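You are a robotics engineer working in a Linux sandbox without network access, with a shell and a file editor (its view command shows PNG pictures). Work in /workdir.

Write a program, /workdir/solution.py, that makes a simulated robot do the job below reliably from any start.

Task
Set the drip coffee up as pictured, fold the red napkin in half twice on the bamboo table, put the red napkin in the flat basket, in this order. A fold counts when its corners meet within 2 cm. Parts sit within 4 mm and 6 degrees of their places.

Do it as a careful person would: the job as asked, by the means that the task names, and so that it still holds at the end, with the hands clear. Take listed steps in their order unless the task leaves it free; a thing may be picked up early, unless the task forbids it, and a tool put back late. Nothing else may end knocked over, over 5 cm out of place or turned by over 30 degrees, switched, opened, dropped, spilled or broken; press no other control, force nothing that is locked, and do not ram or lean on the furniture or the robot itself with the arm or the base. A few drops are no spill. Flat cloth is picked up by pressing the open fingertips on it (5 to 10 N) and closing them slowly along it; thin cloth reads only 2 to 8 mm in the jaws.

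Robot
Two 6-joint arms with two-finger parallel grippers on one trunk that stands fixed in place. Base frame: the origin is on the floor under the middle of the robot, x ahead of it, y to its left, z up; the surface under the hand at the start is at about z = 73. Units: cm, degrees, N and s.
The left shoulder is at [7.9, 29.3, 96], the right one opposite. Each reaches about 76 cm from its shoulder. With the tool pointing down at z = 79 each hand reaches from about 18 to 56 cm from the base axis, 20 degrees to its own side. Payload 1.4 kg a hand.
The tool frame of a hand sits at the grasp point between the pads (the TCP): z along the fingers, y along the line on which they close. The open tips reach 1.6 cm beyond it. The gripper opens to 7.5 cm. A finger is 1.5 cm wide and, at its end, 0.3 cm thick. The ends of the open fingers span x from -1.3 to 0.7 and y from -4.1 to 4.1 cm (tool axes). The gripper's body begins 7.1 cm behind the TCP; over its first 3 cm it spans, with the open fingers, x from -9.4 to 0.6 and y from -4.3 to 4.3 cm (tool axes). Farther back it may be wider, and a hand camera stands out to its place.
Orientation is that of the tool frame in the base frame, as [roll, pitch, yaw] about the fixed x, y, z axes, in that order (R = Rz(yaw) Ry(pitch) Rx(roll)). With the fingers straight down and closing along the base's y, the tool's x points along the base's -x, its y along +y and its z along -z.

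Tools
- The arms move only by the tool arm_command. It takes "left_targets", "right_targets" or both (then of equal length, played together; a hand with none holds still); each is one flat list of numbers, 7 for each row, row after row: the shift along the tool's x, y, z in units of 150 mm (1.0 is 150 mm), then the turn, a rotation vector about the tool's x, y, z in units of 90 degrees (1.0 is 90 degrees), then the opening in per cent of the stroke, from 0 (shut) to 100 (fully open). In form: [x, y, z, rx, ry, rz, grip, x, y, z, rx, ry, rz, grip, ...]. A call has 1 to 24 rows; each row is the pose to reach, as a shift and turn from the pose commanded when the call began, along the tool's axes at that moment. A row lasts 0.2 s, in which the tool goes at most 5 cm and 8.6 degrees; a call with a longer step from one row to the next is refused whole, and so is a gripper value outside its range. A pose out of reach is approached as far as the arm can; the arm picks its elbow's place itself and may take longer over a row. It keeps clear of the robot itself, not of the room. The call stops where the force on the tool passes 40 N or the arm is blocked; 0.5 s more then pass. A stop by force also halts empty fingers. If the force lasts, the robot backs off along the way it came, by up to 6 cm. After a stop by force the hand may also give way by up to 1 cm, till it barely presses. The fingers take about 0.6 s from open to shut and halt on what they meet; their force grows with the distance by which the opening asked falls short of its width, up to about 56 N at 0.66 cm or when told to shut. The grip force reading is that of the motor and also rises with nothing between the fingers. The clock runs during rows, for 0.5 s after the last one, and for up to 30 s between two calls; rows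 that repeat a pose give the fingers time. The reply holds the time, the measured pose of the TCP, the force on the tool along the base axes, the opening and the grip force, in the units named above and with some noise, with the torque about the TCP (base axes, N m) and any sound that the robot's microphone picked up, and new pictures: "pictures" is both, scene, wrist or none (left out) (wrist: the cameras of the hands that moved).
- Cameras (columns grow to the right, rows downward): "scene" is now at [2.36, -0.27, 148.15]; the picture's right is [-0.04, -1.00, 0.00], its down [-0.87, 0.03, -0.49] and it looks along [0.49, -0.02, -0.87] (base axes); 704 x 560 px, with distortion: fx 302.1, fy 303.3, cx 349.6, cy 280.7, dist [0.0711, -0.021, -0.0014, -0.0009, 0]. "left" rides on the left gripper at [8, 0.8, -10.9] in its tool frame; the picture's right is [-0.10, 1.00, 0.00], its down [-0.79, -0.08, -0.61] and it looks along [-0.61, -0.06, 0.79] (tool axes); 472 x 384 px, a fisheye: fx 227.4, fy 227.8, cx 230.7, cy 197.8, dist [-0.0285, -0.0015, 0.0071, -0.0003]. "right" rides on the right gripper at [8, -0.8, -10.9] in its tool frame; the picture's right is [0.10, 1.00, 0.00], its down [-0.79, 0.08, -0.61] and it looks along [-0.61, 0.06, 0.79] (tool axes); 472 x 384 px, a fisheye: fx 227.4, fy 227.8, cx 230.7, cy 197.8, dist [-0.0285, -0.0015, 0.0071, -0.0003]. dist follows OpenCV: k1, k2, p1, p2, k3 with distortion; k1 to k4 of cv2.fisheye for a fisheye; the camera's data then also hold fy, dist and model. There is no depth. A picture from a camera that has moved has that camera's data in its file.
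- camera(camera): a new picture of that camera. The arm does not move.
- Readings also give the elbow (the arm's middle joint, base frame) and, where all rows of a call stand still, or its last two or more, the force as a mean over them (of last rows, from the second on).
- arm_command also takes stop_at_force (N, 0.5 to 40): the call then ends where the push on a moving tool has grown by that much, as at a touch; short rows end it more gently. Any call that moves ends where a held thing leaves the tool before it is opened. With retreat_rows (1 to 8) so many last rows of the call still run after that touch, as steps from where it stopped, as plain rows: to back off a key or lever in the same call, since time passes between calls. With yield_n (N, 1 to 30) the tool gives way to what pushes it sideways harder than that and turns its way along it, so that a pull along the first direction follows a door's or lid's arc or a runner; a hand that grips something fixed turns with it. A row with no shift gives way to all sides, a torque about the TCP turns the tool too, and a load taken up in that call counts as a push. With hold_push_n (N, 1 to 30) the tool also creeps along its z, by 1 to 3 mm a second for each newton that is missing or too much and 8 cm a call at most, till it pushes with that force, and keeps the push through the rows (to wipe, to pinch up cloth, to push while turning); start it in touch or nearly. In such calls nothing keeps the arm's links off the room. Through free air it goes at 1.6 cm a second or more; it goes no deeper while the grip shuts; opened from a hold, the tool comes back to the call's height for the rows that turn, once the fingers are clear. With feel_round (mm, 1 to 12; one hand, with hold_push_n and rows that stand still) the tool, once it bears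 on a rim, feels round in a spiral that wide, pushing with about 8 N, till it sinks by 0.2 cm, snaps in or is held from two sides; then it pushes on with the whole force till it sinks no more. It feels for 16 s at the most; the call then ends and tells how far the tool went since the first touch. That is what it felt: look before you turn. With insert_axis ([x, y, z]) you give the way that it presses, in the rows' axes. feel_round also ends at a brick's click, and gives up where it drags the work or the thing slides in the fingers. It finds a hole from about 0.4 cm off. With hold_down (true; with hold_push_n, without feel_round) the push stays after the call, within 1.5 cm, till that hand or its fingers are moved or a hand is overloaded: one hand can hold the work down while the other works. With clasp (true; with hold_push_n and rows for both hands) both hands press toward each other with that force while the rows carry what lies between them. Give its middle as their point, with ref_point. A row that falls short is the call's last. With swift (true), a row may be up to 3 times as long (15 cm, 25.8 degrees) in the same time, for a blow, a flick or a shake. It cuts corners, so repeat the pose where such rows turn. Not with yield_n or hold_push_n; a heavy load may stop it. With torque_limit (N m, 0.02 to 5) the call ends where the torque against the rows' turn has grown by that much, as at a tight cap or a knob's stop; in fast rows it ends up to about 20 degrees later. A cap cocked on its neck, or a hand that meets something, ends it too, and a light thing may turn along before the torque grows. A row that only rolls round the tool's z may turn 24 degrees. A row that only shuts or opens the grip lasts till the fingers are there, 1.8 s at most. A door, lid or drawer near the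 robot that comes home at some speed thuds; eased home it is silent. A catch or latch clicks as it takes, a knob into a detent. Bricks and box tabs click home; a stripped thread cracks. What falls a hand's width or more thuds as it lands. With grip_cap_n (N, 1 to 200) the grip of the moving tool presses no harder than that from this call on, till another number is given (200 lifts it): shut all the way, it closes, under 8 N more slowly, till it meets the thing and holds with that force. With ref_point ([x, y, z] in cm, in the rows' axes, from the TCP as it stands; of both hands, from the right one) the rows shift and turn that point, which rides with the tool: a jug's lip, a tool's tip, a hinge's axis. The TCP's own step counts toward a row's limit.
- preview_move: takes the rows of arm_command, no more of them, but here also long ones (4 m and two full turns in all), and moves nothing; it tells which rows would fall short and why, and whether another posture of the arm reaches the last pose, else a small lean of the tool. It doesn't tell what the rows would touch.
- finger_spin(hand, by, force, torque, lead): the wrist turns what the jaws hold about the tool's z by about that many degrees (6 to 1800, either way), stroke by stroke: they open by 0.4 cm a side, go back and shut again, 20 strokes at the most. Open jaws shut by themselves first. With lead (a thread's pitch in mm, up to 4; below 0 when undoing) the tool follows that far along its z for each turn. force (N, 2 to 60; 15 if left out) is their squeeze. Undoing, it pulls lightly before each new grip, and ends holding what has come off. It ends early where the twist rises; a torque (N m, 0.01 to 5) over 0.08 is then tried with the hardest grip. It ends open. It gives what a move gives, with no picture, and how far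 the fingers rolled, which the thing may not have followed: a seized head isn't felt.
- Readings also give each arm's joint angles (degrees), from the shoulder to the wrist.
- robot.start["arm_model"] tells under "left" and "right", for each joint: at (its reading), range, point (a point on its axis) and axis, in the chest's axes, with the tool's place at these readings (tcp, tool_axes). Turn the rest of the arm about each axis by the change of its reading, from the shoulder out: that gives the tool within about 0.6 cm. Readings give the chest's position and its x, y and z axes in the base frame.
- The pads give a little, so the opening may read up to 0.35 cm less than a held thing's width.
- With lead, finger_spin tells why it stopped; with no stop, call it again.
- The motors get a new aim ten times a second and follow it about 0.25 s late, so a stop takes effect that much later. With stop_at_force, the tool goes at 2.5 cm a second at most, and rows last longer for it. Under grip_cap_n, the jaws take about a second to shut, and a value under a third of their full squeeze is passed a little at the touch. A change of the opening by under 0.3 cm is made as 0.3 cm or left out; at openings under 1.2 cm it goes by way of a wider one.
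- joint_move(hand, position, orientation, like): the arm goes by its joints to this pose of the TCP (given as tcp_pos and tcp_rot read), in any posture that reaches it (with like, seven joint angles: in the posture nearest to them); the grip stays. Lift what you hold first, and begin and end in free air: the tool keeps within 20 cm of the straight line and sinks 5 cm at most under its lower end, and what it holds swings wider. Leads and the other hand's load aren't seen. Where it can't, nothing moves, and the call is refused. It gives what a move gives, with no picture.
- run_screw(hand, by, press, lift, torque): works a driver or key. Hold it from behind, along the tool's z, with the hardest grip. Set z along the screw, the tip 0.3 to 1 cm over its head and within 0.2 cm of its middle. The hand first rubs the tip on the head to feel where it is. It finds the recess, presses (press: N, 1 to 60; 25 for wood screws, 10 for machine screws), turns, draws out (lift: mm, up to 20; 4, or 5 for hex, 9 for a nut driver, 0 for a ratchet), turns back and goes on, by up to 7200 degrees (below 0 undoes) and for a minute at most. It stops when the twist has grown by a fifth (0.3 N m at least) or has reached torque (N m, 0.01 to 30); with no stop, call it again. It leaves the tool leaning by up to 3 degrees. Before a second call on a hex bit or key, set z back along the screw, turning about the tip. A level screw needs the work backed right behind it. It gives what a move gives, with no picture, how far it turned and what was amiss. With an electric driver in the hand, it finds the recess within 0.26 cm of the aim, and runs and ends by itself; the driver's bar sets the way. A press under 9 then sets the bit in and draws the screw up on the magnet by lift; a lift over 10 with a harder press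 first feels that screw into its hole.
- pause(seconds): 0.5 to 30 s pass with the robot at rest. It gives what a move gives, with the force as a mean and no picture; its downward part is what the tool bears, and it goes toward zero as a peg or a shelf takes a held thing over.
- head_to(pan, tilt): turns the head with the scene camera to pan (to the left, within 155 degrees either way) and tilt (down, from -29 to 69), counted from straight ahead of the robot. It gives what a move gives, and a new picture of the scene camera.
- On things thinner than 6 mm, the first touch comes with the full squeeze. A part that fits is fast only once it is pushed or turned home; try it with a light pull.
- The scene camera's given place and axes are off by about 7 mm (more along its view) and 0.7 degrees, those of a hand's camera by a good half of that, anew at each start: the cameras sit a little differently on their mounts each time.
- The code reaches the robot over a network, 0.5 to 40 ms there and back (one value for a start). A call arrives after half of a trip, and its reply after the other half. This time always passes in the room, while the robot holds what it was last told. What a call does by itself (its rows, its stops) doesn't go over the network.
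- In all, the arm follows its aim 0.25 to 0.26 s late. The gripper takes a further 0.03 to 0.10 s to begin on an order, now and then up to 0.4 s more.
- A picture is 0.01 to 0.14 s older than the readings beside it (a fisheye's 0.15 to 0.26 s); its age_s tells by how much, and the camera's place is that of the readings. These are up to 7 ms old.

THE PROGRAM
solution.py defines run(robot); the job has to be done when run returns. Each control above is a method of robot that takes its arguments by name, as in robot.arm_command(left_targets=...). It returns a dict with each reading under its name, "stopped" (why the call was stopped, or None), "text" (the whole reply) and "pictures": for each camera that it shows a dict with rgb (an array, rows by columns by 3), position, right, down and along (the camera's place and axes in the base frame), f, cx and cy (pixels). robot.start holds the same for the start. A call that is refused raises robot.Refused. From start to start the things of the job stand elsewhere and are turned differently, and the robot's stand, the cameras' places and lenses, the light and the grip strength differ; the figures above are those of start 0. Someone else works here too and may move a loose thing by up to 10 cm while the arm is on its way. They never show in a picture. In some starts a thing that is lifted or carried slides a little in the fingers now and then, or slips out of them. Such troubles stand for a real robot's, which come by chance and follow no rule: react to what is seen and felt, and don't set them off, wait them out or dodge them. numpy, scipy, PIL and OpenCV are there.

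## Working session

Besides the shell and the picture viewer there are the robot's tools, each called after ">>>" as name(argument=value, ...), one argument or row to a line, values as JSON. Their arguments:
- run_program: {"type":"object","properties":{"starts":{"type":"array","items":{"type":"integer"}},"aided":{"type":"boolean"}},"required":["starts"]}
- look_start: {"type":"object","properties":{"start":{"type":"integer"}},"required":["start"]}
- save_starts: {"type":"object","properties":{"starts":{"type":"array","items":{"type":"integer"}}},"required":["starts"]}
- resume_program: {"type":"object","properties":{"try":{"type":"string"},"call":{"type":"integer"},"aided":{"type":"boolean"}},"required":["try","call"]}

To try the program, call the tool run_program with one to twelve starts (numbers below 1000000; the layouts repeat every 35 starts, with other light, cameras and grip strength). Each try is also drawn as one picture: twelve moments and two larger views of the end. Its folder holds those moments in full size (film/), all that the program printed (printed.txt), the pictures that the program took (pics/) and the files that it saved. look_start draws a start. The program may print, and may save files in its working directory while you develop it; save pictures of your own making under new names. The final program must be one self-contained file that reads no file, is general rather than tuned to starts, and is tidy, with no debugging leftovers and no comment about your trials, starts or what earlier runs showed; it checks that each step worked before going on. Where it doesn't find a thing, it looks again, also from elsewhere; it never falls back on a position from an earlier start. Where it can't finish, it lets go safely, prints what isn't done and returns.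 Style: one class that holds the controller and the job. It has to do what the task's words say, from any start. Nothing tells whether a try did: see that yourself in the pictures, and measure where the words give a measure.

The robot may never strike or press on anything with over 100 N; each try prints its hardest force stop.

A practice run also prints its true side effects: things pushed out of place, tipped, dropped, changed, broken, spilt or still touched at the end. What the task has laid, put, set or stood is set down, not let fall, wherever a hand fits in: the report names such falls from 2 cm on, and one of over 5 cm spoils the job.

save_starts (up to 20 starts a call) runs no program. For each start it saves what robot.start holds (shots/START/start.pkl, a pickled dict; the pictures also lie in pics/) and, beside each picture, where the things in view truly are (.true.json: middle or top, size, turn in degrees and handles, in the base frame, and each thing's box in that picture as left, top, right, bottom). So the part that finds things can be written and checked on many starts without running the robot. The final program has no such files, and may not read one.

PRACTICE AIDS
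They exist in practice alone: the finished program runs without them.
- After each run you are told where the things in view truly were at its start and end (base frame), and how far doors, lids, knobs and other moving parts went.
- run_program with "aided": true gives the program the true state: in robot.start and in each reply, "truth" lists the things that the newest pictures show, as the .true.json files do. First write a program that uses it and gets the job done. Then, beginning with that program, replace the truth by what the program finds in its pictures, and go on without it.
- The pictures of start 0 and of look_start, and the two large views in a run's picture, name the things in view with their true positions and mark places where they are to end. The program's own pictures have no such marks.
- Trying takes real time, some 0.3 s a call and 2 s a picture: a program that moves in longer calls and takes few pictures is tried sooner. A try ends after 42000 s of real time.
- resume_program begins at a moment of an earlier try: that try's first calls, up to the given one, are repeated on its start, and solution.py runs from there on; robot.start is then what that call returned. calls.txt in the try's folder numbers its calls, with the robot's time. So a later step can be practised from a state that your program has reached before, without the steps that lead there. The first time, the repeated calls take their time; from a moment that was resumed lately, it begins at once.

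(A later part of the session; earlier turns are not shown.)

>>> run_program(
  starts=[996,989,987,1001,981,992,985,986,997,982,1004,1003],
  aided=true,
)

```text
start 996: the program ran to its end; ended at 238 s after 103 calls; force stops 0; side effects: none; picture: runs/046_start996/film.png
truly, at the start (base frame, cm): coffee server middle [65.5, -25.1, 73.9], turned -95.0 degrees; small tumbler middle [51.8, -15.2, 76.9], turned -100.0 degrees; phin cup middle [40.6, -23.3, 76.0], turned -71.0 degrees; phin press middle [42.4, -13.0, 75.0], turned -108.0 degrees; phin lid middle [52.6, -23.5, 74.5], turned -93.0 degrees; milk pot middle [42.4, -32.9, 75.3], turned -93.0 degrees; small tea cup middle [50.4, -31.3, 75.1], turned -96.0 degrees; red napkin middle [55.5, 7.2, 73.0], its own corners [[40.9, 23.9, 73.1], [38.9, -6.2, 73.1], [69.1, -8.9, 73.1], [71.2, 21.3, 73.1]], 100% lying open; bamboo table top [70.0, 21.5, 73.0], turned -90.0 degrees; guest basket top [54.5, -48.0, 73.4], turned -83.0 degrees; flat basket middle [54.5, -48.0, 74.2], turned -83.0 degrees
truly, at the end (base frame, cm): coffee server middle [65.5, -25.1, 73.9], turned -95.0 degrees; small tumbler middle [51.9, -15.1, 76.9], turned -114.0 degrees; phin cup middle [40.6, -23.3, 76.0], turned -71.0 degrees; phin press middle [42.4, -13.0, 75.0], turned -108.0 degrees; phin lid middle [52.6, -23.5, 74.5], turned -93.0 degrees; milk pot middle [42.4, -32.9, 75.3], turned -93.0 degrees; small tea cup middle [50.4, -31.3, 75.1], turned -96.0 degrees; red napkin middle [46.4, 5.7, 73.6], its own corners [[51.7, 14.6, 73.1], [51.9, 14.6, 74.3], [43.7, 7.3, 73.8], [51.9, 13.5, 73.1]], 27% lying open; bamboo table top [70.0, 21.5, 73.0], turned -90.0 degrees; guest basket top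 [54.5, -48.0, 73.4], turned -83.0 degrees; flat basket middle [54.5, -48.0, 74.2], turned -83.0 degrees

start 989: the program ran to its end; ended at 245 s after 102 calls; force stops 0; side effects: none; picture: runs/046_start989/film.png
truly, at the start (base frame, cm): coffee server middle [64.5, -24.0, 73.9], turned -90.0 degrees; small tumbler middle [50.0, -13.8, 76.9], turned -97.0 degrees; phin cup middle [43.4, -23.8, 76.0], turned -170.0 degrees; phin press middle [40.1, -12.7, 75.0], turned -91.0 degrees; phin lid middle [52.5, -22.0, 74.5], turned -80.0 degrees; milk pot middle [40.1, -34.0, 75.3], turned -90.0 degrees; small tea cup middle [51.0, -32.2, 75.1], turned -83.0 degrees; red napkin middle [53.2, 6.3, 73.0], its own corners [[39.0, 23.4, 73.1], [36.3, -6.7, 73.1], [66.5, -10.1, 73.1], [69.2, 20.0, 73.1]], 100% lying open; bamboo table top [70.0, 21.5, 73.0], turned -90.0 degrees; guest basket top [54.0, -48.4, 73.4], turned -94.0 degrees; flat basket middle [54.0, -48.4, 74.2], turned -94.0 degrees
truly, at the end (base frame, cm): coffee server middle [64.5, -24.0, 73.9], turned -90.0 degrees; small tumbler middle [50.0, -13.8, 76.9], turned -97.0 degrees; phin cup middle [43.4, -23.8, 76.0], turned -170.0 degrees; phin press middle [40.1, -12.7, 75.0], turned -91.0 degrees; phin lid middle [52.5, -22.0, 74.5], turned -80.0 degrees; milk pot middle [40.1, -34.0, 75.3], turned -90.0 degrees; small tea cup middle [51.0, -32.2, 75.1], turned -83.0 degrees; red napkin middle [45.1, 5.9, 73.5], its own corners [[49.1, 15.0, 73.1], [49.0, 15.6, 73.7], [47.7, 15.6, 73.8], [49.1, 14.5, 73.1]], 28% lying open; bamboo table top [70.0, 21.5, 73.0], turned -90.0 degrees; guest basket top [54.0, -48.4, 73.4], turned -94.0 degrees; flat basket middle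 [54.0, -48.4, 74.2], turned -94.0 degrees

start 987: the program ran to its end; ended at 250 s after 103 calls; force stops 0; side effects: none; picture: runs/046_start987/film.png
truly, at the start (base frame, cm): coffee server middle [51.9, -24.5, 73.9], turned -72.0 degrees; small tumbler middle [37.8, -15.2, 76.9], turned -92.0 degrees; phin cup middle [28.8, -23.8, 76.0], turned -84.0 degrees; phin press middle [27.2, -12.2, 75.0], turned -81.0 degrees; phin lid middle [37.8, -23.9, 74.5], turned -89.0 degrees; milk pot middle [26.5, -32.3, 75.3], turned -83.0 degrees; small tea cup middle [36.4, -32.7, 75.1], turned -111.0 degrees; red napkin middle [37.5, 6.6, 73.0], its own corners [[22.8, 23.2, 73.1], [21.0, -7.0, 73.1], [51.3, -9.3, 73.1], [53.0, 20.9, 73.1]], 100% lying open; bamboo table top [55.0, 21.5, 73.0], turned -90.0 degrees; guest basket top [35.7, -47.6, 73.4], turned -91.0 degrees; flat basket middle [35.7, -47.6, 74.2], turned -91.0 degrees
truly, at the end (base frame, cm): coffee server middle [51.9, -24.5, 73.9], turned -72.0 degrees; small tumbler middle [37.8, -15.2, 76.9], turned -92.0 degrees; phin cup middle [28.8, -23.8, 76.0], turned -84.0 degrees; phin press middle [27.2, -12.2, 75.0], turned -81.0 degrees; phin lid middle [37.8, -23.9, 74.5], turned -89.0 degrees; milk pot middle [26.5, -32.3, 75.3], turned -83.0 degrees; small tea cup middle [36.4, -32.7, 75.1], turned -111.0 degrees; red napkin middle [41.2, 3.5, 73.7], its own corners [[45.1, 11.7, 73.2], [46.6, 11.8, 73.4], [46.0, 12.4, 73.3], [44.8, 11.2, 73.1]], 26% lying open; bamboo table top [55.0, 21.5, 73.0], turned -90.0 degrees; guest basket top [35.7, -47.6, 73.4], turned -91.0 degrees; flat basket middle [35.7, -47.6, 74.2], turned -91.0 degrees; teal t-shirt middle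 [46.6, 50.5, 73.2], its own corners (two of the hem, then the upper outer ends) [[24.7, 32.3, 73.2], [22.3, 65.5, 73.2], [56.3, 76.5, 73.3], [59.8, 26.2, 73.3]], the middle of its top edge [66.8, 52.0, 73.2], 100% lying open

start 1001: the program ran to its end; ended at 228 s after 95 calls; force stops 0; side effects: none; picture: runs/046_start1001/film.png
truly, at the start (base frame, cm): coffee server middle [59.7, -15.0, 73.9], turned -89.0 degrees; small tumbler middle [47.1, -10.2, 76.9], turned -113.0 degrees; phin cup middle [37.8, -18.5, 76.0], turned -93.0 degrees; phin press middle [36.2, -9.0, 75.0], turned 55.0 degrees; phin lid middle [47.8, -19.0, 74.5], turned -90.0 degrees; milk pot middle [37.2, -26.2, 75.3], turned -87.0 degrees; small tea cup middle [44.1, -26.6, 75.1], turned 98.0 degrees; red napkin middle [47.5, 12.2, 73.0], its own corners [[31.3, 27.3, 73.1], [32.4, -2.9, 73.1], [62.8, -2.3, 73.1], [61.6, 27.9, 73.1]], 100% lying open; bamboo table top [65.0, 26.5, 73.0], turned -90.0 degrees; guest basket top [47.9, -42.0, 73.4], turned -85.0 degrees; flat basket middle [47.9, -42.0, 74.2], turned -85.0 degrees
truly, at the end (base frame, cm): coffee server middle [59.7, -15.0, 73.9], turned -89.0 degrees; small tumbler middle [47.1, -10.1, 76.9], turned -116.0 degrees; phin cup middle [37.8, -18.5, 76.0], turned -93.0 degrees; phin press middle [36.2, -9.0, 75.0], turned 55.0 degrees; phin lid middle [47.8, -19.0, 74.5], turned -90.0 degrees; milk pot middle [37.2, -26.2, 75.3], turned -87.0 degrees; small tea cup middle [44.1, -26.6, 75.1], turned 98.0 degrees; red napkin middle [41.5, 7.6, 73.6], its own corners [[47.0, 16.5, 73.1], [46.5, 16.7, 73.2], [45.6, 15.9, 73.4], [46.5, 16.2, 73.1]], 27% lying open; bamboo table top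 [65.0, 26.5, 73.0], turned -90.0 degrees; guest basket top [47.9, -42.0, 73.4], turned -85.0 degrees; flat basket middle [47.9, -42.0, 74.2], turned -85.0 degrees

start 981: the program ran to its end; ended at 224 s after 96 calls; force stops 0; side effects: none; picture: runs/046_start981/film.png
truly, at the start (base frame, cm): coffee server middle [61.7, -20.1, 73.9], turned -80.0 degrees; small tumbler middle [44.4, -10.0, 76.9], turned -99.0 degrees; phin cup middle [39.4, -19.6, 76.0], turned -87.0 degrees; phin press middle [34.0, -7.3, 75.0], turned -93.0 degrees; phin lid middle [48.2, -19.2, 74.5], turned -87.0 degrees; milk pot middle [39.4, -28.5, 75.3], turned -84.0 degrees; small tea cup middle [48.8, -27.9, 75.1], turned -84.0 degrees; red napkin middle [52.0, 11.3, 73.0], its own corners [[34.8, 25.3, 73.1], [38.0, -4.8, 73.1], [68.2, -2.1, 73.1], [65.0, 27.9, 73.1]], 100% lying open; bamboo table top [65.0, 26.5, 73.0], turned -90.0 degrees; guest basket top [48.1, -43.2, 73.4], turned -91.0 degrees; flat basket middle [48.1, -43.2, 74.2], turned -91.0 degrees
truly, at the end (base frame, cm): coffee server middle [61.7, -20.1, 73.9], turned -80.0 degrees; small tumbler middle [44.4, -10.0, 76.9], turned -99.0 degrees; phin cup middle [39.4, -19.6, 76.0], turned -87.0 degrees; phin press middle [34.0, -7.3, 75.0], turned -93.0 degrees; phin lid middle [48.2, -19.2, 74.5], turned -87.0 degrees; milk pot middle [39.4, -28.5, 75.3], turned -84.0 degrees; small tea cup middle [48.8, -27.9, 75.1], turned -84.0 degrees; red napkin middle [44.2, 7.6, 73.5], its own corners [[47.8, 16.4, 73.1], [51.3, 16.4, 73.3], [51.3, 15.7, 73.3], [47.8, 15.0, 73.1]], 29% lying open; bamboo table top [65.0, 26.5, 73.0], turned -90.0 degrees; guest basket top [48.1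, -43.2, 73.4], turned -91.0 degrees; flat basket middle [48.1, -43.2, 74.2], turned -91.0 degrees

start 992: the program ran to its end; ended at 245 s after 107 calls; force stops 0; side effects: none; picture: runs/046_start992/film.png
truly, at the start (base frame, cm): coffee server middle [61.4, -17.6, 73.9], turned -85.0 degrees; small tumbler middle [43.5, -9.9, 76.9], turned 165.0 degrees; phin cup middle [38.9, -18.8, 76.0], turned 0.0 degrees; phin press middle [32.5, -11.2, 75.0], turned -7.0 degrees; phin lid middle [47.8, -19.0, 74.5], turned -90.0 degrees; milk pot middle [34.2, -27.9, 75.3], turned 20.0 degrees; small tea cup middle [43.3, -27.2, 75.1], turned -78.0 degrees; red napkin middle [48.7, 11.4, 73.0], its own corners [[33.3, 27.4, 73.1], [32.8, -2.9, 73.1], [63.2, -3.9, 73.1], [63.6, 26.3, 73.1]], 100% lying open; bamboo table top [65.0, 26.5, 73.0], turned -90.0 degrees; guest basket top [46.0, -42.3, 73.4], turned -90.0 degrees; flat basket middle [46.0, -42.3, 74.2], turned -90.0 degrees
truly, at the end (base frame, cm): coffee server middle [61.4, -17.6, 73.9], turned -85.0 degrees; small tumbler middle [50.0, -3.7, 75.6], turned 93.0 degrees; phin cup middle [38.9, -18.8, 76.0], turned 0.0 degrees; phin press middle [32.5, -11.2, 75.0], turned -7.0 degrees; phin lid middle [47.8, -19.0, 74.5], turned -90.0 degrees; milk pot middle [34.2, -27.9, 75.3], turned 20.0 degrees; small tea cup middle [43.3, -27.2, 75.1], turned -78.0 degrees; red napkin middle [40.1, 8.4, 73.4], its own corners [[45.6, 18.2, 73.1], [45.0, 17.7, 73.5], [43.5, 16.5, 73.7], [47.0, 15.1, 73.1]], 28% lying open; bamboo table top [65.0, 26.5, 73.0], turned -90.0 degrees; guest basket top [46.0, -42.3, 73.4], turned -90.0 degrees; flat basket middle [46.0, -42.3,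 74.2], turned -90.0 degrees

start 985: the program ran to its end; ended at 237 s after 100 calls; force stops 0; side effects: none; picture: runs/046_start985/film.png
truly, at the start (base frame, cm): coffee server middle [70.4, -15.0, 73.9], turned -79.0 degrees; small tumbler middle [54.8, -11.6, 76.9], turned -92.0 degrees; phin cup middle [43.2, -18.0, 76.0], turned -87.0 degrees; phin press middle [45.3, -9.4, 75.0], turned -117.0 degrees; phin lid middle [54.1, -19.1, 74.5], turned -86.0 degrees; milk pot middle [44.5, -27.0, 75.3], turned -18.0 degrees; small tea cup middle [57.6, -26.6, 75.1], turned -100.0 degrees; red napkin middle [58.6, 12.3, 73.0], its own corners [[43.5, 28.6, 73.1], [42.5, -1.7, 73.1], [72.8, -3.3, 73.1], [73.8, 26.9, 73.1]], 100% lying open; bamboo table top [70.0, 26.5, 73.0], turned -90.0 degrees; guest basket top [53.5, -42.6, 73.4], turned -90.0 degrees; flat basket middle [53.5, -42.6, 74.2], turned -90.0 degrees
truly, at the end (base frame, cm): coffee server middle [70.4, -15.0, 73.9], turned -79.0 degrees; small tumbler middle [55.2, -11.6, 76.9], turned -83.0 degrees; phin cup middle [43.2, -18.0, 76.0], turned -87.0 degrees; phin press middle [45.3, -9.4, 75.0], turned -117.0 degrees; phin lid middle [54.1, -19.1, 74.5], turned -86.0 degrees; milk pot middle [44.5, -27.0, 75.3], turned -18.0 degrees; small tea cup middle [57.6, -26.6, 75.1], turned -100.0 degrees; red napkin middle [46.2, 2.9, 73.7], its own corners [[50.8, 12.1, 73.1], [52.1, 11.9, 74.5], [49.7, 10.1, 73.8], [51.2, 10.7, 73.1]], 27% lying open; bamboo table top [70.0, 26.5, 73.0], turned -90.0 degrees; guest basket top [53.5, -42.6, 73.4], turned -90.0 degrees; flat basket middle [53.5, -42.6, 74.2], turned -90.0 degrees

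start 986: the program ran to its end; ended at 240 s after 103 calls; force stops 0; side effects: none; picture: runs/046_start986/film.png
truly, at the start (base frame, cm): coffee server middle [56.1, -22.8, 73.9], turned -94.0 degrees; small tumbler middle [38.5, -13.8, 76.9], turned -152.0 degrees; phin cup middle [31.0, -23.6, 76.0], turned -172.0 degrees; phin press middle [29.7, -13.2, 75.0], turned -174.0 degrees; phin lid middle [42.5, -23.5, 74.5], turned -86.0 degrees; milk pot middle [33.9, -31.6, 75.3], turned -95.0 degrees; small tea cup middle [42.5, -32.3, 75.1], turned -91.0 degrees; red napkin middle [45.2, 7.6, 73.0], its own corners [[29.3, 23.1, 73.1], [29.8, -7.2, 73.1], [60.2, -7.3, 73.1], [59.6, 23.0, 73.1]], 100% lying open; bamboo table top [60.0, 21.5, 73.0], turned -90.0 degrees; guest basket top [42.6, -47.4, 73.4], turned -85.0 degrees; flat basket middle [42.6, -47.4, 74.2], turned -85.0 degrees; coffee leaflet middle [75.3, -23.4, 86.3], turned -90.0 degrees
truly, at the end (base frame, cm): coffee server middle [56.1, -22.8, 73.9], turned -94.0 degrees; small tumbler middle [38.5, -13.8, 76.9], turned -152.0 degrees; phin cup middle [31.0, -23.6, 76.0], turned -172.0 degrees; phin press middle [29.7, -13.2, 75.0], turned -174.0 degrees; phin lid middle [42.5, -23.5, 74.5], turned -86.0 degrees; milk pot middle [33.9, -31.6, 75.3], turned -95.0 degrees; small tea cup middle [42.5, -32.3, 75.1], turned -91.0 degrees; red napkin middle [40.4, 5.3, 73.6], its own corners [[45.0, 14.5, 73.1], [44.8, 14.4, 73.4], [43.8, 13.9, 73.6], [44.8, 13.6, 73.1]], 27% lying open; bamboo table top [60.0, 21.5, 73.0], turned -90.0 degrees; guest basket top [42.6, -47.4, 73.4], turned -85.0 degrees; flat basket middle [42.6, -47.4, 74.2], turned -85.0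 degrees; teal t-shirt middle [51.6, 50.5, 73.2], its own corners (two of the hem, then the upper outer ends) [[29.7, 32.3, 73.2], [27.3, 65.5, 73.2], [61.3, 76.5, 73.3], [64.8, 26.2, 73.3]], the middle of its top edge [71.8, 52.0, 73.2], 100% lying open

start 997: the program ran to its end; ended at 238 s after 107 calls; force stops 0; side effects: none; picture: runs/046_start997/film.png
truly, at the start (base frame, cm): coffee server middle [66.1, -21.6, 73.9], turned -89.0 degrees; small tumbler middle [53.3, -10.6, 76.9], turned -97.0 degrees; phin cup middle [44.3, -19.0, 76.0], turned -88.0 degrees; phin press middle [45.0, -9.6, 75.0], turned -95.0 degrees; phin lid middle [53.7, -19.7, 74.5], turned -90.0 degrees; milk pot middle [41.7, -27.5, 75.3], turned -43.0 degrees; small tea cup middle [49.3, -27.1, 75.1], turned -98.0 degrees; red napkin middle [55.1, 10.9, 73.0], its own corners [[39.6, 26.8, 73.1], [39.3, -3.5, 73.1], [69.7, -4.3, 73.1], [69.9, 25.9, 73.1]], 100% lying open; bamboo table top [70.0, 26.5, 73.0], turned -90.0 degrees; guest basket top [51.1, -42.9, 73.4], turned -86.0 degrees; flat basket middle [51.1, -42.9, 74.2], turned -86.0 degrees
truly, at the end (base frame, cm): coffee server middle [66.1, -21.6, 73.9], turned -89.0 degrees; small tumbler middle [53.3, -10.5, 76.9], turned -97.0 degrees; phin cup middle [44.3, -19.0, 76.0], turned -88.0 degrees; phin press middle [45.0, -9.6, 75.0], turned -95.0 degrees; phin lid middle [53.7, -19.7, 74.5], turned -90.0 degrees; milk pot middle [41.7, -27.5, 75.3], turned -43.0 degrees; small tea cup middle [49.3, -27.1, 75.1], turned -98.0 degrees; red napkin middle [48.1, 6.9, 73.7], its own corners [[51.2, 15.7, 73.1], [54.3, 15.1, 73.6], [53.9, 14.8, 74.5], [51.3, 15.2, 73.1]], 27%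 lying open; bamboo table top [70.0, 26.5, 73.0], turned -90.0 degrees; guest basket top [51.1, -42.9, 73.4], turned -86.0 degrees; flat basket middle [51.1, -42.9, 74.2], turned -86.0 degrees

start 982: the program ran to its end; ended at 269 s after 121 calls; force stops 0; side effects: none; picture: runs/046_start982/film.png
truly, at the start (base frame, cm): coffee server middle [61.3, -5.0, 73.9], turned -93.0 degrees; small tumbler middle [43.8, 0.7, 76.9], turned -10.0 degrees; phin cup middle [38.0, -8.7, 76.0], turned -90.0 degrees; phin press middle [35.6, 1.7, 75.0], turned 104.0 degrees; phin lid middle [46.1, -8.8, 74.5], turned -90.0 degrees; milk pot middle [36.4, -16.2, 75.3], turned -86.0 degrees; small tea cup middle [43.9, -16.3, 75.1], turned -89.0 degrees; red napkin middle [46.4, 21.7, 73.0], its own corners [[31.4, 38.1, 73.1], [30.1, 7.9, 73.1], [60.4, 6.0, 73.1], [61.7, 36.2, 73.1]], 100% lying open; bamboo table top [65.0, 36.5, 73.0], turned -90.0 degrees; guest basket top [45.3, -32.7, 73.4], turned -99.0 degrees; flat basket middle [45.3, -32.7, 74.2], turned -99.0 degrees
truly, at the end (base frame, cm): coffee server middle [61.3, -5.0, 73.9], turned -93.0 degrees; small tumbler middle [43.6, 0.6, 76.9], turned -10.0 degrees; phin cup middle [38.0, -8.7, 76.0], turned -90.0 degrees; phin press middle [35.7, 0.2, 75.0], turned 107.0 degrees; phin lid middle [46.1, -8.8, 74.5], turned -90.0 degrees; milk pot middle [36.4, -16.2, 75.3], turned -86.0 degrees; small tea cup middle [43.9, -16.3, 75.1], turned -89.0 degrees; red napkin middle [43.5, 10.3, 73.9], its own corners [[46.4, 16.6, 73.2], [49.5, 16.9, 75.0], [49.4, 14.3, 74.8], [46.9, 18.3, 73.1]], 24% lying open; bamboo table top [65.0, 36.5, 73.0], turned -90.0 degrees; guest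 basket top [45.3, -32.7, 73.4], turned -99.0 degrees; flat basket middle [45.3, -32.7, 74.2], turned -99.0 degrees

start 1004: the program ran to its end; ended at 240 s after 103 calls; force stops 0; side effects: none; picture: runs/046_start1004/film.png
truly, at the start (base frame, cm): coffee server middle [66.7, -19.1, 73.9], turned -71.0 degrees; small tumbler middle [49.9, -10.5, 76.9], turned -77.0 degrees; phin cup middle [42.3, -23.3, 76.0], turned -22.0 degrees; phin press middle [41.0, -7.0, 75.0], turned 117.0 degrees; phin lid middle [52.0, -19.9, 74.5], turned -87.0 degrees; milk pot middle [43.3, -32.1, 75.3], turned 171.0 degrees; small tea cup middle [52.2, -26.9, 75.1], turned -88.0 degrees; red napkin middle [56.1, 10.9, 73.0], its own corners [[42.6, 28.5, 73.1], [38.7, -1.5, 73.1], [68.7, -6.0, 73.1], [72.6, 24.0, 73.1]], 100% lying open; bamboo table top [70.0, 26.5, 73.0], turned -90.0 degrees; guest basket top [58.1, -43.0, 73.4], turned -87.0 degrees; flat basket middle [58.1, -43.0, 74.2], turned -87.0 degrees
truly, at the end (base frame, cm): coffee server middle [66.7, -19.1, 73.9], turned -71.0 degrees; small tumbler middle [49.9, -10.6, 76.9], turned -71.0 degrees; phin cup middle [42.3, -23.3, 76.0], turned -22.0 degrees; phin press middle [41.0, -7.0, 75.0], turned 117.0 degrees; phin lid middle [52.0, -19.9, 74.5], turned -87.0 degrees; milk pot middle [43.3, -32.1, 75.3], turned 171.0 degrees; small tea cup middle [52.2, -26.9, 75.1], turned -88.0 degrees; red napkin middle [46.8, 5.0, 73.5], its own corners [[52.1, 14.4, 73.1], [52.7, 14.4, 73.6], [43.3, 2.4, 73.8], [51.9, 13.0, 73.1]], 28% lying open; bamboo table top [70.0, 26.5, 73.0], turned -90.0 degrees; guest basket top [58.1, -43.0, 73.4], turned -87.0 degrees

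start 1003: the program ran to its end; ended at 224 s after 94 calls; force stops 0; side effects: none; picture: runs/046_start1003/film.png
truly, at the start (base frame, cm): coffee server middle [64.5, -23.6, 73.9], turned 3.0 degrees; small tumbler middle [50.1, -15.2, 76.9], turned -70.0 degrees; phin cup middle [39.2, -22.4, 76.0], turned -93.0 degrees; phin press middle [35.1, -14.2, 75.0], turned -88.0 degrees; phin lid middle [50.3, -24.1, 74.5], turned -83.0 degrees; milk pot middle [34.9, -33.9, 75.3], turned 174.0 degrees; small tea cup middle [44.4, -31.7, 75.1], turned -102.0 degrees; red napkin middle [48.0, 6.5, 73.0], its own corners [[32.0, 21.8, 73.1], [32.7, -8.4, 73.1], [63.1, -8.2, 73.1], [62.3, 22.0, 73.1]], 100% lying open; bamboo table top [65.0, 21.5, 73.0], turned -90.0 degrees; guest basket top [51.0, -47.1, 73.4], turned -87.0 degrees; flat basket middle [51.0, -47.1, 74.2], turned -87.0 degrees
truly, at the end (base frame, cm): coffee server middle [64.5, -23.6, 73.9], turned 3.0 degrees; small tumbler middle [50.2, -15.2, 76.9], turned -71.0 degrees; phin cup middle [39.2, -22.4, 76.0], turned -93.0 degrees; phin press middle [35.1, -14.2, 75.0], turned -88.0 degrees; phin lid middle [50.3, -24.1, 74.5], turned -83.0 degrees; milk pot middle [34.9, -33.9, 75.3], turned 174.0 degrees; small tea cup middle [44.4, -31.7, 75.1], turned -102.0 degrees; red napkin middle [41.7, 5.2, 73.4], its own corners [[47.7, 14.0, 73.1], [47.3, 14.2, 73.4], [47.1, 13.0, 73.5], [47.6, 12.7, 73.1]], 27% lying open; bamboo table top [65.0, 21.5, 73.0], turned -90.0 degrees; guest basket top [51.0, -47.1, 73.4], turned -87.0 degrees; flat basket middle [51.0, -47.1, 74.2], turned -87.0 degrees; teal t-shirt middle [56.6, 50.5, 73.2], its own corners (two of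 the hem, then the upper outer ends) [[34.7, 32.3, 73.2], [32.3, 65.5, 73.2], [66.3, 76.5, 73.3], [69.8, 26.2, 73.3]], the middle of its top edge [76.8, 52.0, 73.2], 100% lying open
```

```bash
cd /workdir/tmp; cat seq.py; python3 seq.py 046 F1 pinl pinr opnr opnl pre F2 | sed 's/{.*}//' | cut -c1-125; cat f19.py; python3 f19.py 046
```

```text
# seq.py RUN [tags]: napkin offsets (relative to corner 3, packet frame) at the end of each phase
from rp import *
def phases(L):
    S=[];last=''
    for e in L:
        t=e['state']['truth'].get('red napkin');w=e['where']
        if not t or t['lies_open']>.9: continue
        if 'survey' in w: tag={'first_fold':'F1','second_fold':'F2','square_up':'SQ','swivel':'SW','draw_into_basket':'END'}.get(last)
        else:
            last=next((n for n in('first_fold','second_fold','square_up','swivel','draw_into_basket') if n in w),last);tag=None
            if last=='second_fold': tag='opn'+e['cam'][0] if w.endswith('open_toward') else 'pre' if w.endswith('smooth>touch') else 'pin'+e['cam'][0] if w.endswith('pinch>rise') else None
            elif last=='square_up': tag='sqp' if w.endswith('pinch>rise') else 'sqo' if w.endswith('square_up>rise') or w.endswith('open_toward') else None
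            elif last=='draw_into_basket': tag='cap' if w.endswith('pinch>rise') else 'cal' if w.endswith('basket>lead') else None
        if not tag: continue
        if S and S[-1][0]==tag: S.pop()
        S.append((tag,e))
    return S
def offsets(e):
    t=e['state']['truth']['red napkin'];C=np.array(t['own_corners']);one=norm(C[0]-C[1])>20
    a=heading(C[3]-C[2]) if one else heading(C.mean(0)-t['centre'])-45;R=turn(2,a)[:3,:3]
    return one,a,(C-C[3])@R,t
if __name__=='__main__':
  for d in sorted(glob.glob('/workdir/runs/'+sys.argv[1]+'*')):
    L=load(d.split('/')[-1]);o=open(d+'/out.txt').read();k=d.split('start')[-1];print(k,o.split('\n')[0][:70],[l[3:50] for l in o.split('\n') if l[:2]=='>>'][:8])
    for tag,e in phases(L):
        if len(sys.argv)>2 and tag not in sys.argv[2:]: continue
        one,a,C,t=offsets(e);f=lambda v:'%4.1f,%4.1f,%4.1f'%tuple(v)
        if one: print('   %-4s#%d a%3.0f 0-3 %s | 1-2 %s'%(tag,e['i'],a,f(C[0]),f(C[1]-C[2])))
        else: print('   %-4s#%d a%3.0f c0 %s | c1 %s | c2 %s MAX %.1f xy %.1f'%(tag,e['i'],a,f(C[0]),f(C[1]),f(C[2]),norm(C[:,None]-C,axis=2).max(),norm(C[:,None,:2]-C[:,:2],axis=2).max()))
1001  ['                                              ^']
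   F1  #36 a  9 0-3  0.5,-0.7, 0.1 | 1-2  0.9, 0.1, 0.1
   pinl#42 a 12 0-3  0.5,-0.5, 0.0 | 1-2  0.0, 1.1, 0.1
   pinr#48 a  9 0-3  0.5,-0.6, 0.0 | 1-2  0.0, 0.9,-0.7
   opnr#60 a 20 c0  0.5,-0.4, 0.0 | c1 -2.6, 0.6, 3.0 | c2 -2.9,-0.3, 3.5 MAX 4.9 xy 3.4
   opnl#63 a 16 c0  0.6,-0.1, 0.0 | c1  0.0, 0.5, 0.7 | c2 -1.2,-0.5, 0.9 MAX 2.0 xy 1.8
   pre #66 a 15 c0  0.6,-0.1, 0.0 | c1  0.1, 0.5, 0.5 | c2 -1.2,-0.4, 0.8 MAX 2.0 xy 1.8
   F2  #69 a 16 c0  0.6, 0.2, 0.0 | c1  0.1, 0.5, 0.1 | c2 -0.9,-0.0, 0.3 MAX 1.6 xy 1.5
1003  ['                                              ^']
   F1  #36 a  7 0-3  0.8,-0.6, 0.2 | 1-2  1.0, 0.3, 0.1
   pinl#42 a  8 0-3  0.4, 0.6, 0.0 | 1-2 -0.3,-0.3, 2.0
   pinr#48 a  7 0-3  0.4, 0.9, 0.0 | 1-2  0.0, 1.1, 1.7
   opnr#60 a 14 c0  0.4, 0.9, 0.0 | c1 -3.1, 0.8, 3.8 | c2 -3.1, 0.3, 1.8 MAX 5.2 xy 3.6
   opnl#63 a 12 c0  0.3, 1.2, 0.0 | c1 -0.1, 1.5, 0.4 | c2 -2.3, 0.9, 1.0 MAX 2.8 xy 2.6
   pre #66 a 10 c0  0.3, 1.2, 0.0 | c1 -0.1, 1.4, 0.3 | c2 -1.5, 0.8, 0.8 MAX 2.0 xy 1.8
   F2  #69 a 10 c0  0.3, 1.3, 0.0 | c1 -0.0, 1.5, 0.3 | c2 -0.4, 0.4, 0.4 MAX 1.6 xy 1.5
1004  ['                                              ^']
   F1  #36 a 11 0-3  0.6,-0.9, 0.6 | 1-2  1.1, 0.9, 0.1
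   pinl#42 a 13 0-3  0.3, 0.4, 0.1 | 1-2  0.8, 0.4, 2.4
   pinr#52 a 11 0-3  0.4, 0.5, 0.1 | 1-2  1.4, 1.9, 0.6
   opnr#64 a 23 c0  0.7, 1.0, 0.0 | c1 -2.6, 0.6, 4.1 | c2 -13.0,-6.1, 1.3 MAX 15.5 xy 15.5
   opnl#67 a 20 c0  0.7, 1.2, 0.0 | c1 -0.3, 0.5, 2.9 | c2 -11.9,-6.5, 0.9 MAX 14.8 xy 14.8
   pre #70 a 18 c0  0.6, 1.3, 0.0 | c1  0.8, 1.0, 0.8 | c2 -11.6,-7.1, 0.8 MAX 14.9 xy 14.9
   F2  #73 a 17 c0  0.6, 1.3, 0.0 | c1  1.2, 1.1, 0.5 | c2 -11.3,-7.6, 0.7 MAX 15.2 xy 15.2
981  ['                                              ^']
   F1  #36 a  7 0-3  0.6,-0.8, 0.5 | 1-2  1.0, 0.1, 0.0
   pinl#42 a  8 0-3  0.5, 0.6, 0.0 | 1-2 -0.0, 0.4, 0.1
   pinr#48 a  5 0-3  0.4, 0.8, 0.0 | 1-2  0.0, 0.4,-0.3
   opnr#60 a 25 c0  0.6, 1.3, 0.0 | c1 -3.0, 1.2, 2.7 | c2 -3.2, 0.7, 2.9 MAX 4.8 xy 3.8
   opnl#63 a 20 c0  0.5, 1.2, 0.0 | c1 -2.5,-1.6, 3.2 | c2 -1.7, 0.2, 3.0 MAX 5.2 xy 4.1
   pre #66 a 15 c0  0.5, 1.3, 0.0 | c1  2.3,-0.4, 3.3 | c2 -0.9, 0.1, 2.7 MAX 4.1 xy 3.2
   F2  #69 a 12 c0  0.3, 1.4, 0.0 | c1  3.7, 0.6, 0.2 | c2  3.6,-0.1, 0.2 MAX 3.8 xy 3.8
982  ['                                              ^']
   F1  #42 a 23 0-3 -0.8,-2.5, 0.1 | 1-2  0.0, 1.8, 0.5
   pinl#51 a 24 0-3 -1.8,-2.1, 0.1 | 1-2  2.3, 2.3, 2.3
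   pinr#59 a 26 0-3 -1.8,-1.9, 0.1 | 1-2  3.8, 3.4, 1.1
   opnr#71 a 23 c0 -1.1,-1.4, 0.1 | c1 -3.6, 0.3, 1.9 | c2 -6.9,-6.1, 4.2 MAX 10.1 xy 9.2
   opnl#74 a 15 c0 -0.9,-1.5, 0.1 | c1 -2.5, 0.7, 3.1 | c2  1.0,-5.2, 3.9 MAX 6.9 xy 6.9
   pre #77 a 17 c0 -1.0,-1.6, 0.1 | c1 -1.9, 1.3, 1.6 | c2  0.8,-4.1, 1.8 MAX 6.1 xy 6.1
   F2  #80 a  9 c0 -0.8,-1.6, 0.1 | c1  2.4,-1.8, 1.9 | c2  1.9,-4.3, 1.7 MAX 5.0 xy 4.7
985  ['                                              ^']
   F1  #36 a 12 0-3  0.3,-0.1, 0.2 | 1-2  0.5, 0.2, 0.0
   pinl#46 a 15 0-3 -0.2, 0.9, 0.0 | 1-2 -0.7, 0.4, 0.9
   pinr#52 a 14 0-3 -0.1, 0.9, 0.0 | 1-2 -0.6, 1.3,-0.2
   opnr#64 a 16 c0  0.2, 0.9, 0.0 | c1 -2.3, 0.7, 3.7 | c2 -2.0,-1.3, 2.6 MAX 4.4 xy 3.1
   opnl#67 a 18 c0  0.1, 1.2, 0.0 | c1 -4.1,-2.8, 2.6 | c2 -3.1,-0.4, 0.9 MAX 6.4 xy 5.8
   pre #70 a 17 c0  0.1, 1.4, 0.0 | c1  1.2, 0.8, 1.4 | c2 -3.1,-0.2, 2.0 MAX 4.4 xy 4.4
   F2  #73 a 15 c0 -0.0, 1.5, 0.0 | c1  1.2, 0.9, 1.4 | c2 -1.6,-0.2, 0.7 MAX 3.1 xy 3.0
986  ['                                              ^']
   F1  #36 a 11 0-3  1.1,-1.1, 0.2 | 1-2  1.4, 0.6, 0.0
   pinl#45 a 12 0-3  0.4, 0.0, 0.1 | 1-2 -0.0, 0.9, 0.3
   pinr#51 a  7 0-3  0.4, 0.1, 0.1 | 1-2  0.0, 0.9,-0.4
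   opnr#63 a 23 c0  0.5, 0.3, 0.1 | c1 -2.6, 0.9, 2.5 | c2 -2.9,-0.1, 2.6 MAX 4.2 xy 3.4
   opnl#66 a 19 c0  0.4, 0.6, 0.0 | c1 -0.5, 0.3, 2.4 | c2 -3.2,-0.9, 3.2 MAX 5.0 xy 3.9
   pre #69 a 18 c0  0.4, 0.8, 0.0 | c1  0.1, 0.7, 0.3 | c2 -1.0, 0.2, 0.4 MAX 1.5 xy 1.5
   F2  #72 a 19 c0  0.5, 0.8, 0.0 | c1  0.3, 0.8, 0.3 | c2 -0.8, 0.6, 0.5 MAX 1.4 xy 1.3
987  ['                                              ^']
   F1  #42 a  9 0-3  0.4,-0.8, 0.1 | 1-2  0.8,-0.3, 0.1
   pinl#48 a 11 0-3  0.4,-0.7, 0.1 | 1-2 -0.0, 0.3, 0.6
   pinr#56 a  8 0-3  0.4,-0.7, 0.1 | 1-2 -0.0, 0.6, 0.2
   opnr#68 a 21 c0  0.5,-0.2, 0.0 | c1 -2.3,-0.1, 3.5 | c2 -2.5,-0.5, 3.1 MAX 4.5 xy 3.0
   opnl#71 a 20 c0  0.4, 0.4, 0.1 | c1 -2.5,-0.6, 4.0 | c2 -2.2, 0.2, 3.1 MAX 4.9 xy 3.0
   pre #74 a 21 c0  0.5, 0.4, 0.1 | c1 -2.5,-0.3, 3.9 | c2 -2.4, 0.3, 3.3 MAX 4.9 xy 3.0
   F2  #77 a 17 c0  0.4, 0.4, 0.1 | c1  1.9, 0.1, 0.3 | c2  1.5, 0.8, 0.2 MAX 1.9 xy 1.9
989  ['                                              ^']
   F1  #42 a 13 0-3  0.1,-0.3, 0.4 | 1-2  0.4,-0.2, 0.1
   pinl#48 a 17 0-3  0.1,-0.1, 0.3 | 1-2  0.1, 0.9, 0.9
   pinr#54 a 13 0-3 -0.0,-0.1, 0.3 | 1-2  0.2, 1.3, 0.1
   opnr#66 a 26 c0  0.2, 0.2, 0.3 | c1 -2.8, 1.0, 4.0 | c2 -3.1,-0.0, 3.5 MAX 5.0 xy 3.4
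   opnl#69 a 24 c0  0.2, 0.4, 0.2 | c1 -0.8, 0.6, 3.1 | c2 -1.7, 1.0, 2.4 MAX 3.3 xy 2.0
   pre #72 a 22 c0  0.2, 0.5, 0.0 | c1  0.4, 1.0, 0.8 | c2 -1.0, 1.2, 1.4 MAX 2.1 xy 1.6
   F2  #75 a 24 c0  0.2, 0.5, 0.0 | c1  0.3, 1.0, 0.6 | c2 -0.8, 1.6, 0.7 MAX 1.9 xy 1.8
992  ['                                              ^']
   F1  #36 a 10 0-3  1.0,-1.2, 0.5 | 1-2  1.4, 0.5, 0.0
   pinl#42 a 11 0-3 -1.0, 2.7, 0.0 | 1-2 -0.2,-0.4, 0.8
   pinr#48 a  5 0-3 -0.9, 2.8, 0.0 | 1-2  0.0, 0.2, 0.8
   opnr#60 a 18 c0 -0.5, 3.2, 0.0 | c1 -3.9, 2.2, 3.3 | c2 -3.9, 2.3, 2.4 MAX 5.6 xy 4.5
   opnl#63 a 14 c0 -0.6, 3.3, 0.0 | c1 -1.7, 2.4, 2.1 | c2 -3.3, 1.9, 1.3 MAX 4.1 xy 3.9
   pre #66 a 13 c0 -0.8, 3.4, 0.0 | c1 -1.4, 2.7, 0.9 | c2 -3.2, 2.0, 0.9 MAX 3.9 xy 3.8
   F2  #69 a 14 c0 -0.6, 3.3, 0.0 | c1 -1.3, 3.0, 0.4 | c2 -3.1, 2.2, 0.6 MAX 3.8 xy 3.8
996  ['                                              ^']
   F1  #36 a 10 0-3  0.8,-1.6, 0.2 | 1-2  1.5, 0.4, 0.0
   pinl#42 a 12 0-3 -0.0, 0.3, 0.0 | 1-2 -0.0, 0.4, 0.0
   pinr#52 a  9 0-3  0.1, 0.4, 0.0 | 1-2  0.0, 0.3,-0.2
   opnr#64 a 22 c0  0.2, 0.9, 0.0 | c1 -3.0, 0.2, 1.5 | c2 -10.1,-2.7, 0.6 MAX 10.9 xy 10.9
   opnl#67 a 20 c0  0.2, 1.0, 0.0 | c1 -0.9, 0.4, 1.7 | c2 -9.4,-2.7, 0.9 MAX 10.3 xy 10.3
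   pre #70 a 18 c0  0.3, 0.9, 0.0 | c1 -0.3, 0.9, 1.4 | c2 -10.1,-2.5, 0.7 MAX 11.0 xy 10.9
   F2  #73 a 18 c0  0.2, 1.1, 0.0 | c1  0.3, 1.0, 1.2 | c2 -9.7,-3.3, 0.7 MAX 11.0 xy 11.0
997  ['                                              ^']
   F1  #36 a 11 0-3  0.1,-0.6, 0.2 | 1-2  0.4,-0.5, 0.1
   pinl#42 a 13 0-3  0.1,-0.3, 0.2 | 1-2 -0.4,-1.6, 2.2
   pinr#50 a 12 0-3  0.1,-0.4, 0.2 | 1-2 -0.1, 0.2, 2.7
   opnr#62 a 25 c0  0.1, 0.2, 0.0 | c1 -3.1,-0.7, 4.5 | c2 -2.8, 0.1, 1.9 MAX 5.6 xy 3.3
   opnl#65 a 27 c0  0.1, 0.4, 0.0 | c1 -2.4,-1.2, 3.9 | c2 -3.5, 0.6, 2.1 MAX 4.9 xy 3.6
   pre #68 a 23 c0  0.0, 0.5, 0.0 | c1  2.4,-1.5, 0.0 | c2 -4.9, 0.1, 0.9 MAX 7.6 xy 7.5
   F2  #71 a 16 c0  0.0, 0.5, 0.0 | c1  2.9,-0.9, 0.5 | c2  2.4,-1.1, 1.4 MAX 3.2 xy 3.2
# f19.py RUN [starts]: c1/c2 relative to the left fingertips in fold 2: pressed, closed, before release; then final relative to release base
from seq import *
for d in sorted(glob.glob('/workdir/runs/'+sys.argv[1]+'*')):
    if sys.argv[2:] and d[-3:] not in sys.argv[2:]: continue
    L=load(d.split('/')[-1]);E=[e for e in L if 'second_fold' in e['where'] and e['cam']=='left']
    try:
        p=max(n for n,e in enumerate(E) if e['where'].endswith('pressed'));i=min(n for n,e in enumerate(E) if e['where'].endswith('open_toward'))
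    except ValueError: continue
    C=np.array(job(E[p]).truth['red napkin']['own_corners']);R=turn(2,heading(C[3]-C[2]))[:3,:3];f=lambda v:'%4.1f,%4.1f,%4.1f'%tuple(v)
    def rel(e,e2=None):
        j=job(e);T=carry(j.tool('left'),TIPS);C=np.array(job(e2 or e).truth['red napkin']['own_corners'])
        if e2: T[2]=73
        return f((C[1]-T)@R)+' '+f((C[2]-T)@R)
    print(d[-3:],'g%.2f'%job(E[p+1]).reading['left_finger_gap'],rel(E[p]),'|',rel(E[p+1]),'|',rel(E[i-1]),'|',rel(E[i-1],L[-1]))
001 g0.29 -1.0, 1.9, 0.4 -2.0, 1.8, 0.2 | -1.0, 1.4, 1.7 -1.1, 0.3, 1.6 | -0.0, 0.8, 1.7 -0.1,-0.3, 1.8 |  2.7, 0.9, 0.2  1.7, 0.2, 0.4
003 g0.18 -0.4, 1.1, 0.5 -1.5, 0.8, 0.1 | -1.0,-0.1, 2.0 -0.6, 0.1,-0.0 |  0.3,-0.8, 2.4  0.2,-0.7, 0.4 |  3.3, 0.1, 0.4  2.9,-1.1, 0.5
004 g0.18 -0.6, 1.8, 0.5 -2.0, 0.7, 0.0 | -1.4, 0.3, 2.2 -0.7, 0.2,-0.2 | -0.8, 0.1, 2.2 -8.8,-7.7,-0.2 |  3.1, 1.6, 0.6 -8.4,-8.5, 0.8
981 g0.20 -0.2, 2.0, 0.3 -1.2, 1.7, 0.5 | -0.7, 1.4, 1.3 -0.7, 1.0, 1.3 | -0.1, 1.0, 1.4 -0.0, 0.6, 1.4 |  6.6, 1.7, 0.3  6.5, 1.0, 0.3
982 g0.23 -1.8, 1.7, 0.1 -2.1, 0.0, 0.1 | -0.5, 2.2, 0.8 -2.2, 0.1, 0.1 | -0.6, 2.5, 0.7  0.6,-4.5, 4.5 |  4.3,-0.6, 2.0  3.2,-2.9, 1.8
985 g1.03 -0.8, 1.4, 0.1 -1.4, 1.2, 0.0 | -0.8, 1.3, 0.9 -0.5, 1.1, 0.1 | -0.7, 1.3, 1.6 -0.3,-0.3,-0.1 |  2.7, 2.3, 1.5 -0.0, 1.0, 0.8
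986 g0.21 -0.5, 1.8,-0.1 -1.9, 1.2,-0.1 | -1.4, 1.7, 1.3 -1.3, 0.7, 1.0 | -1.3, 2.0, 1.2 -1.3, 1.0, 1.0 |  1.4, 2.5, 0.4  0.4, 2.2, 0.6
987 g0.24 -0.8, 1.1, 0.1 -1.5, 1.3, 0.0 | -0.9, 0.7, 1.8 -0.8, 0.4, 1.2 | -0.7, 0.5, 1.8 -0.8, 0.1, 1.2 |  3.4, 1.5, 0.4  2.9, 2.2, 0.3
989 g0.22 -0.8, 0.6, 0.3 -1.2, 0.8, 0.1 | -0.6, 0.4, 3.0 -0.6,-0.4, 2.1 |  0.1, 0.9, 2.9 -0.0,-0.1, 2.0 |  3.0, 1.6, 0.7  1.7, 1.9, 0.8
992 g0.22  0.5, 1.3, 0.2 -1.1, 0.7, 0.2 | -0.7,-0.1, 1.8 -0.5, 0.3, 1.0 | -0.2, 0.4, 1.7 -0.3, 0.7, 0.9 |  2.9, 2.4, 0.5  1.2, 1.5, 0.7
996 g0.18  0.4, 1.5, 0.1 -1.1, 1.0, 0.1 |  0.3, 0.8, 0.0  0.3, 0.4, 0.0 |  0.4, 0.7,-0.0 -5.8,-3.4,-0.4 |  3.6, 1.9, 1.3 -5.7,-3.9, 0.8
997 g0.22 -0.7, 1.3, 0.5 -1.2, 1.8, 0.2 | -0.6,-0.0, 2.5 -0.2, 1.4, 0.3 | -0.0,-0.3, 2.6 -0.0, 1.1, 0.3 |  5.6, 0.6, 0.6  5.1, 0.4, 1.5
```

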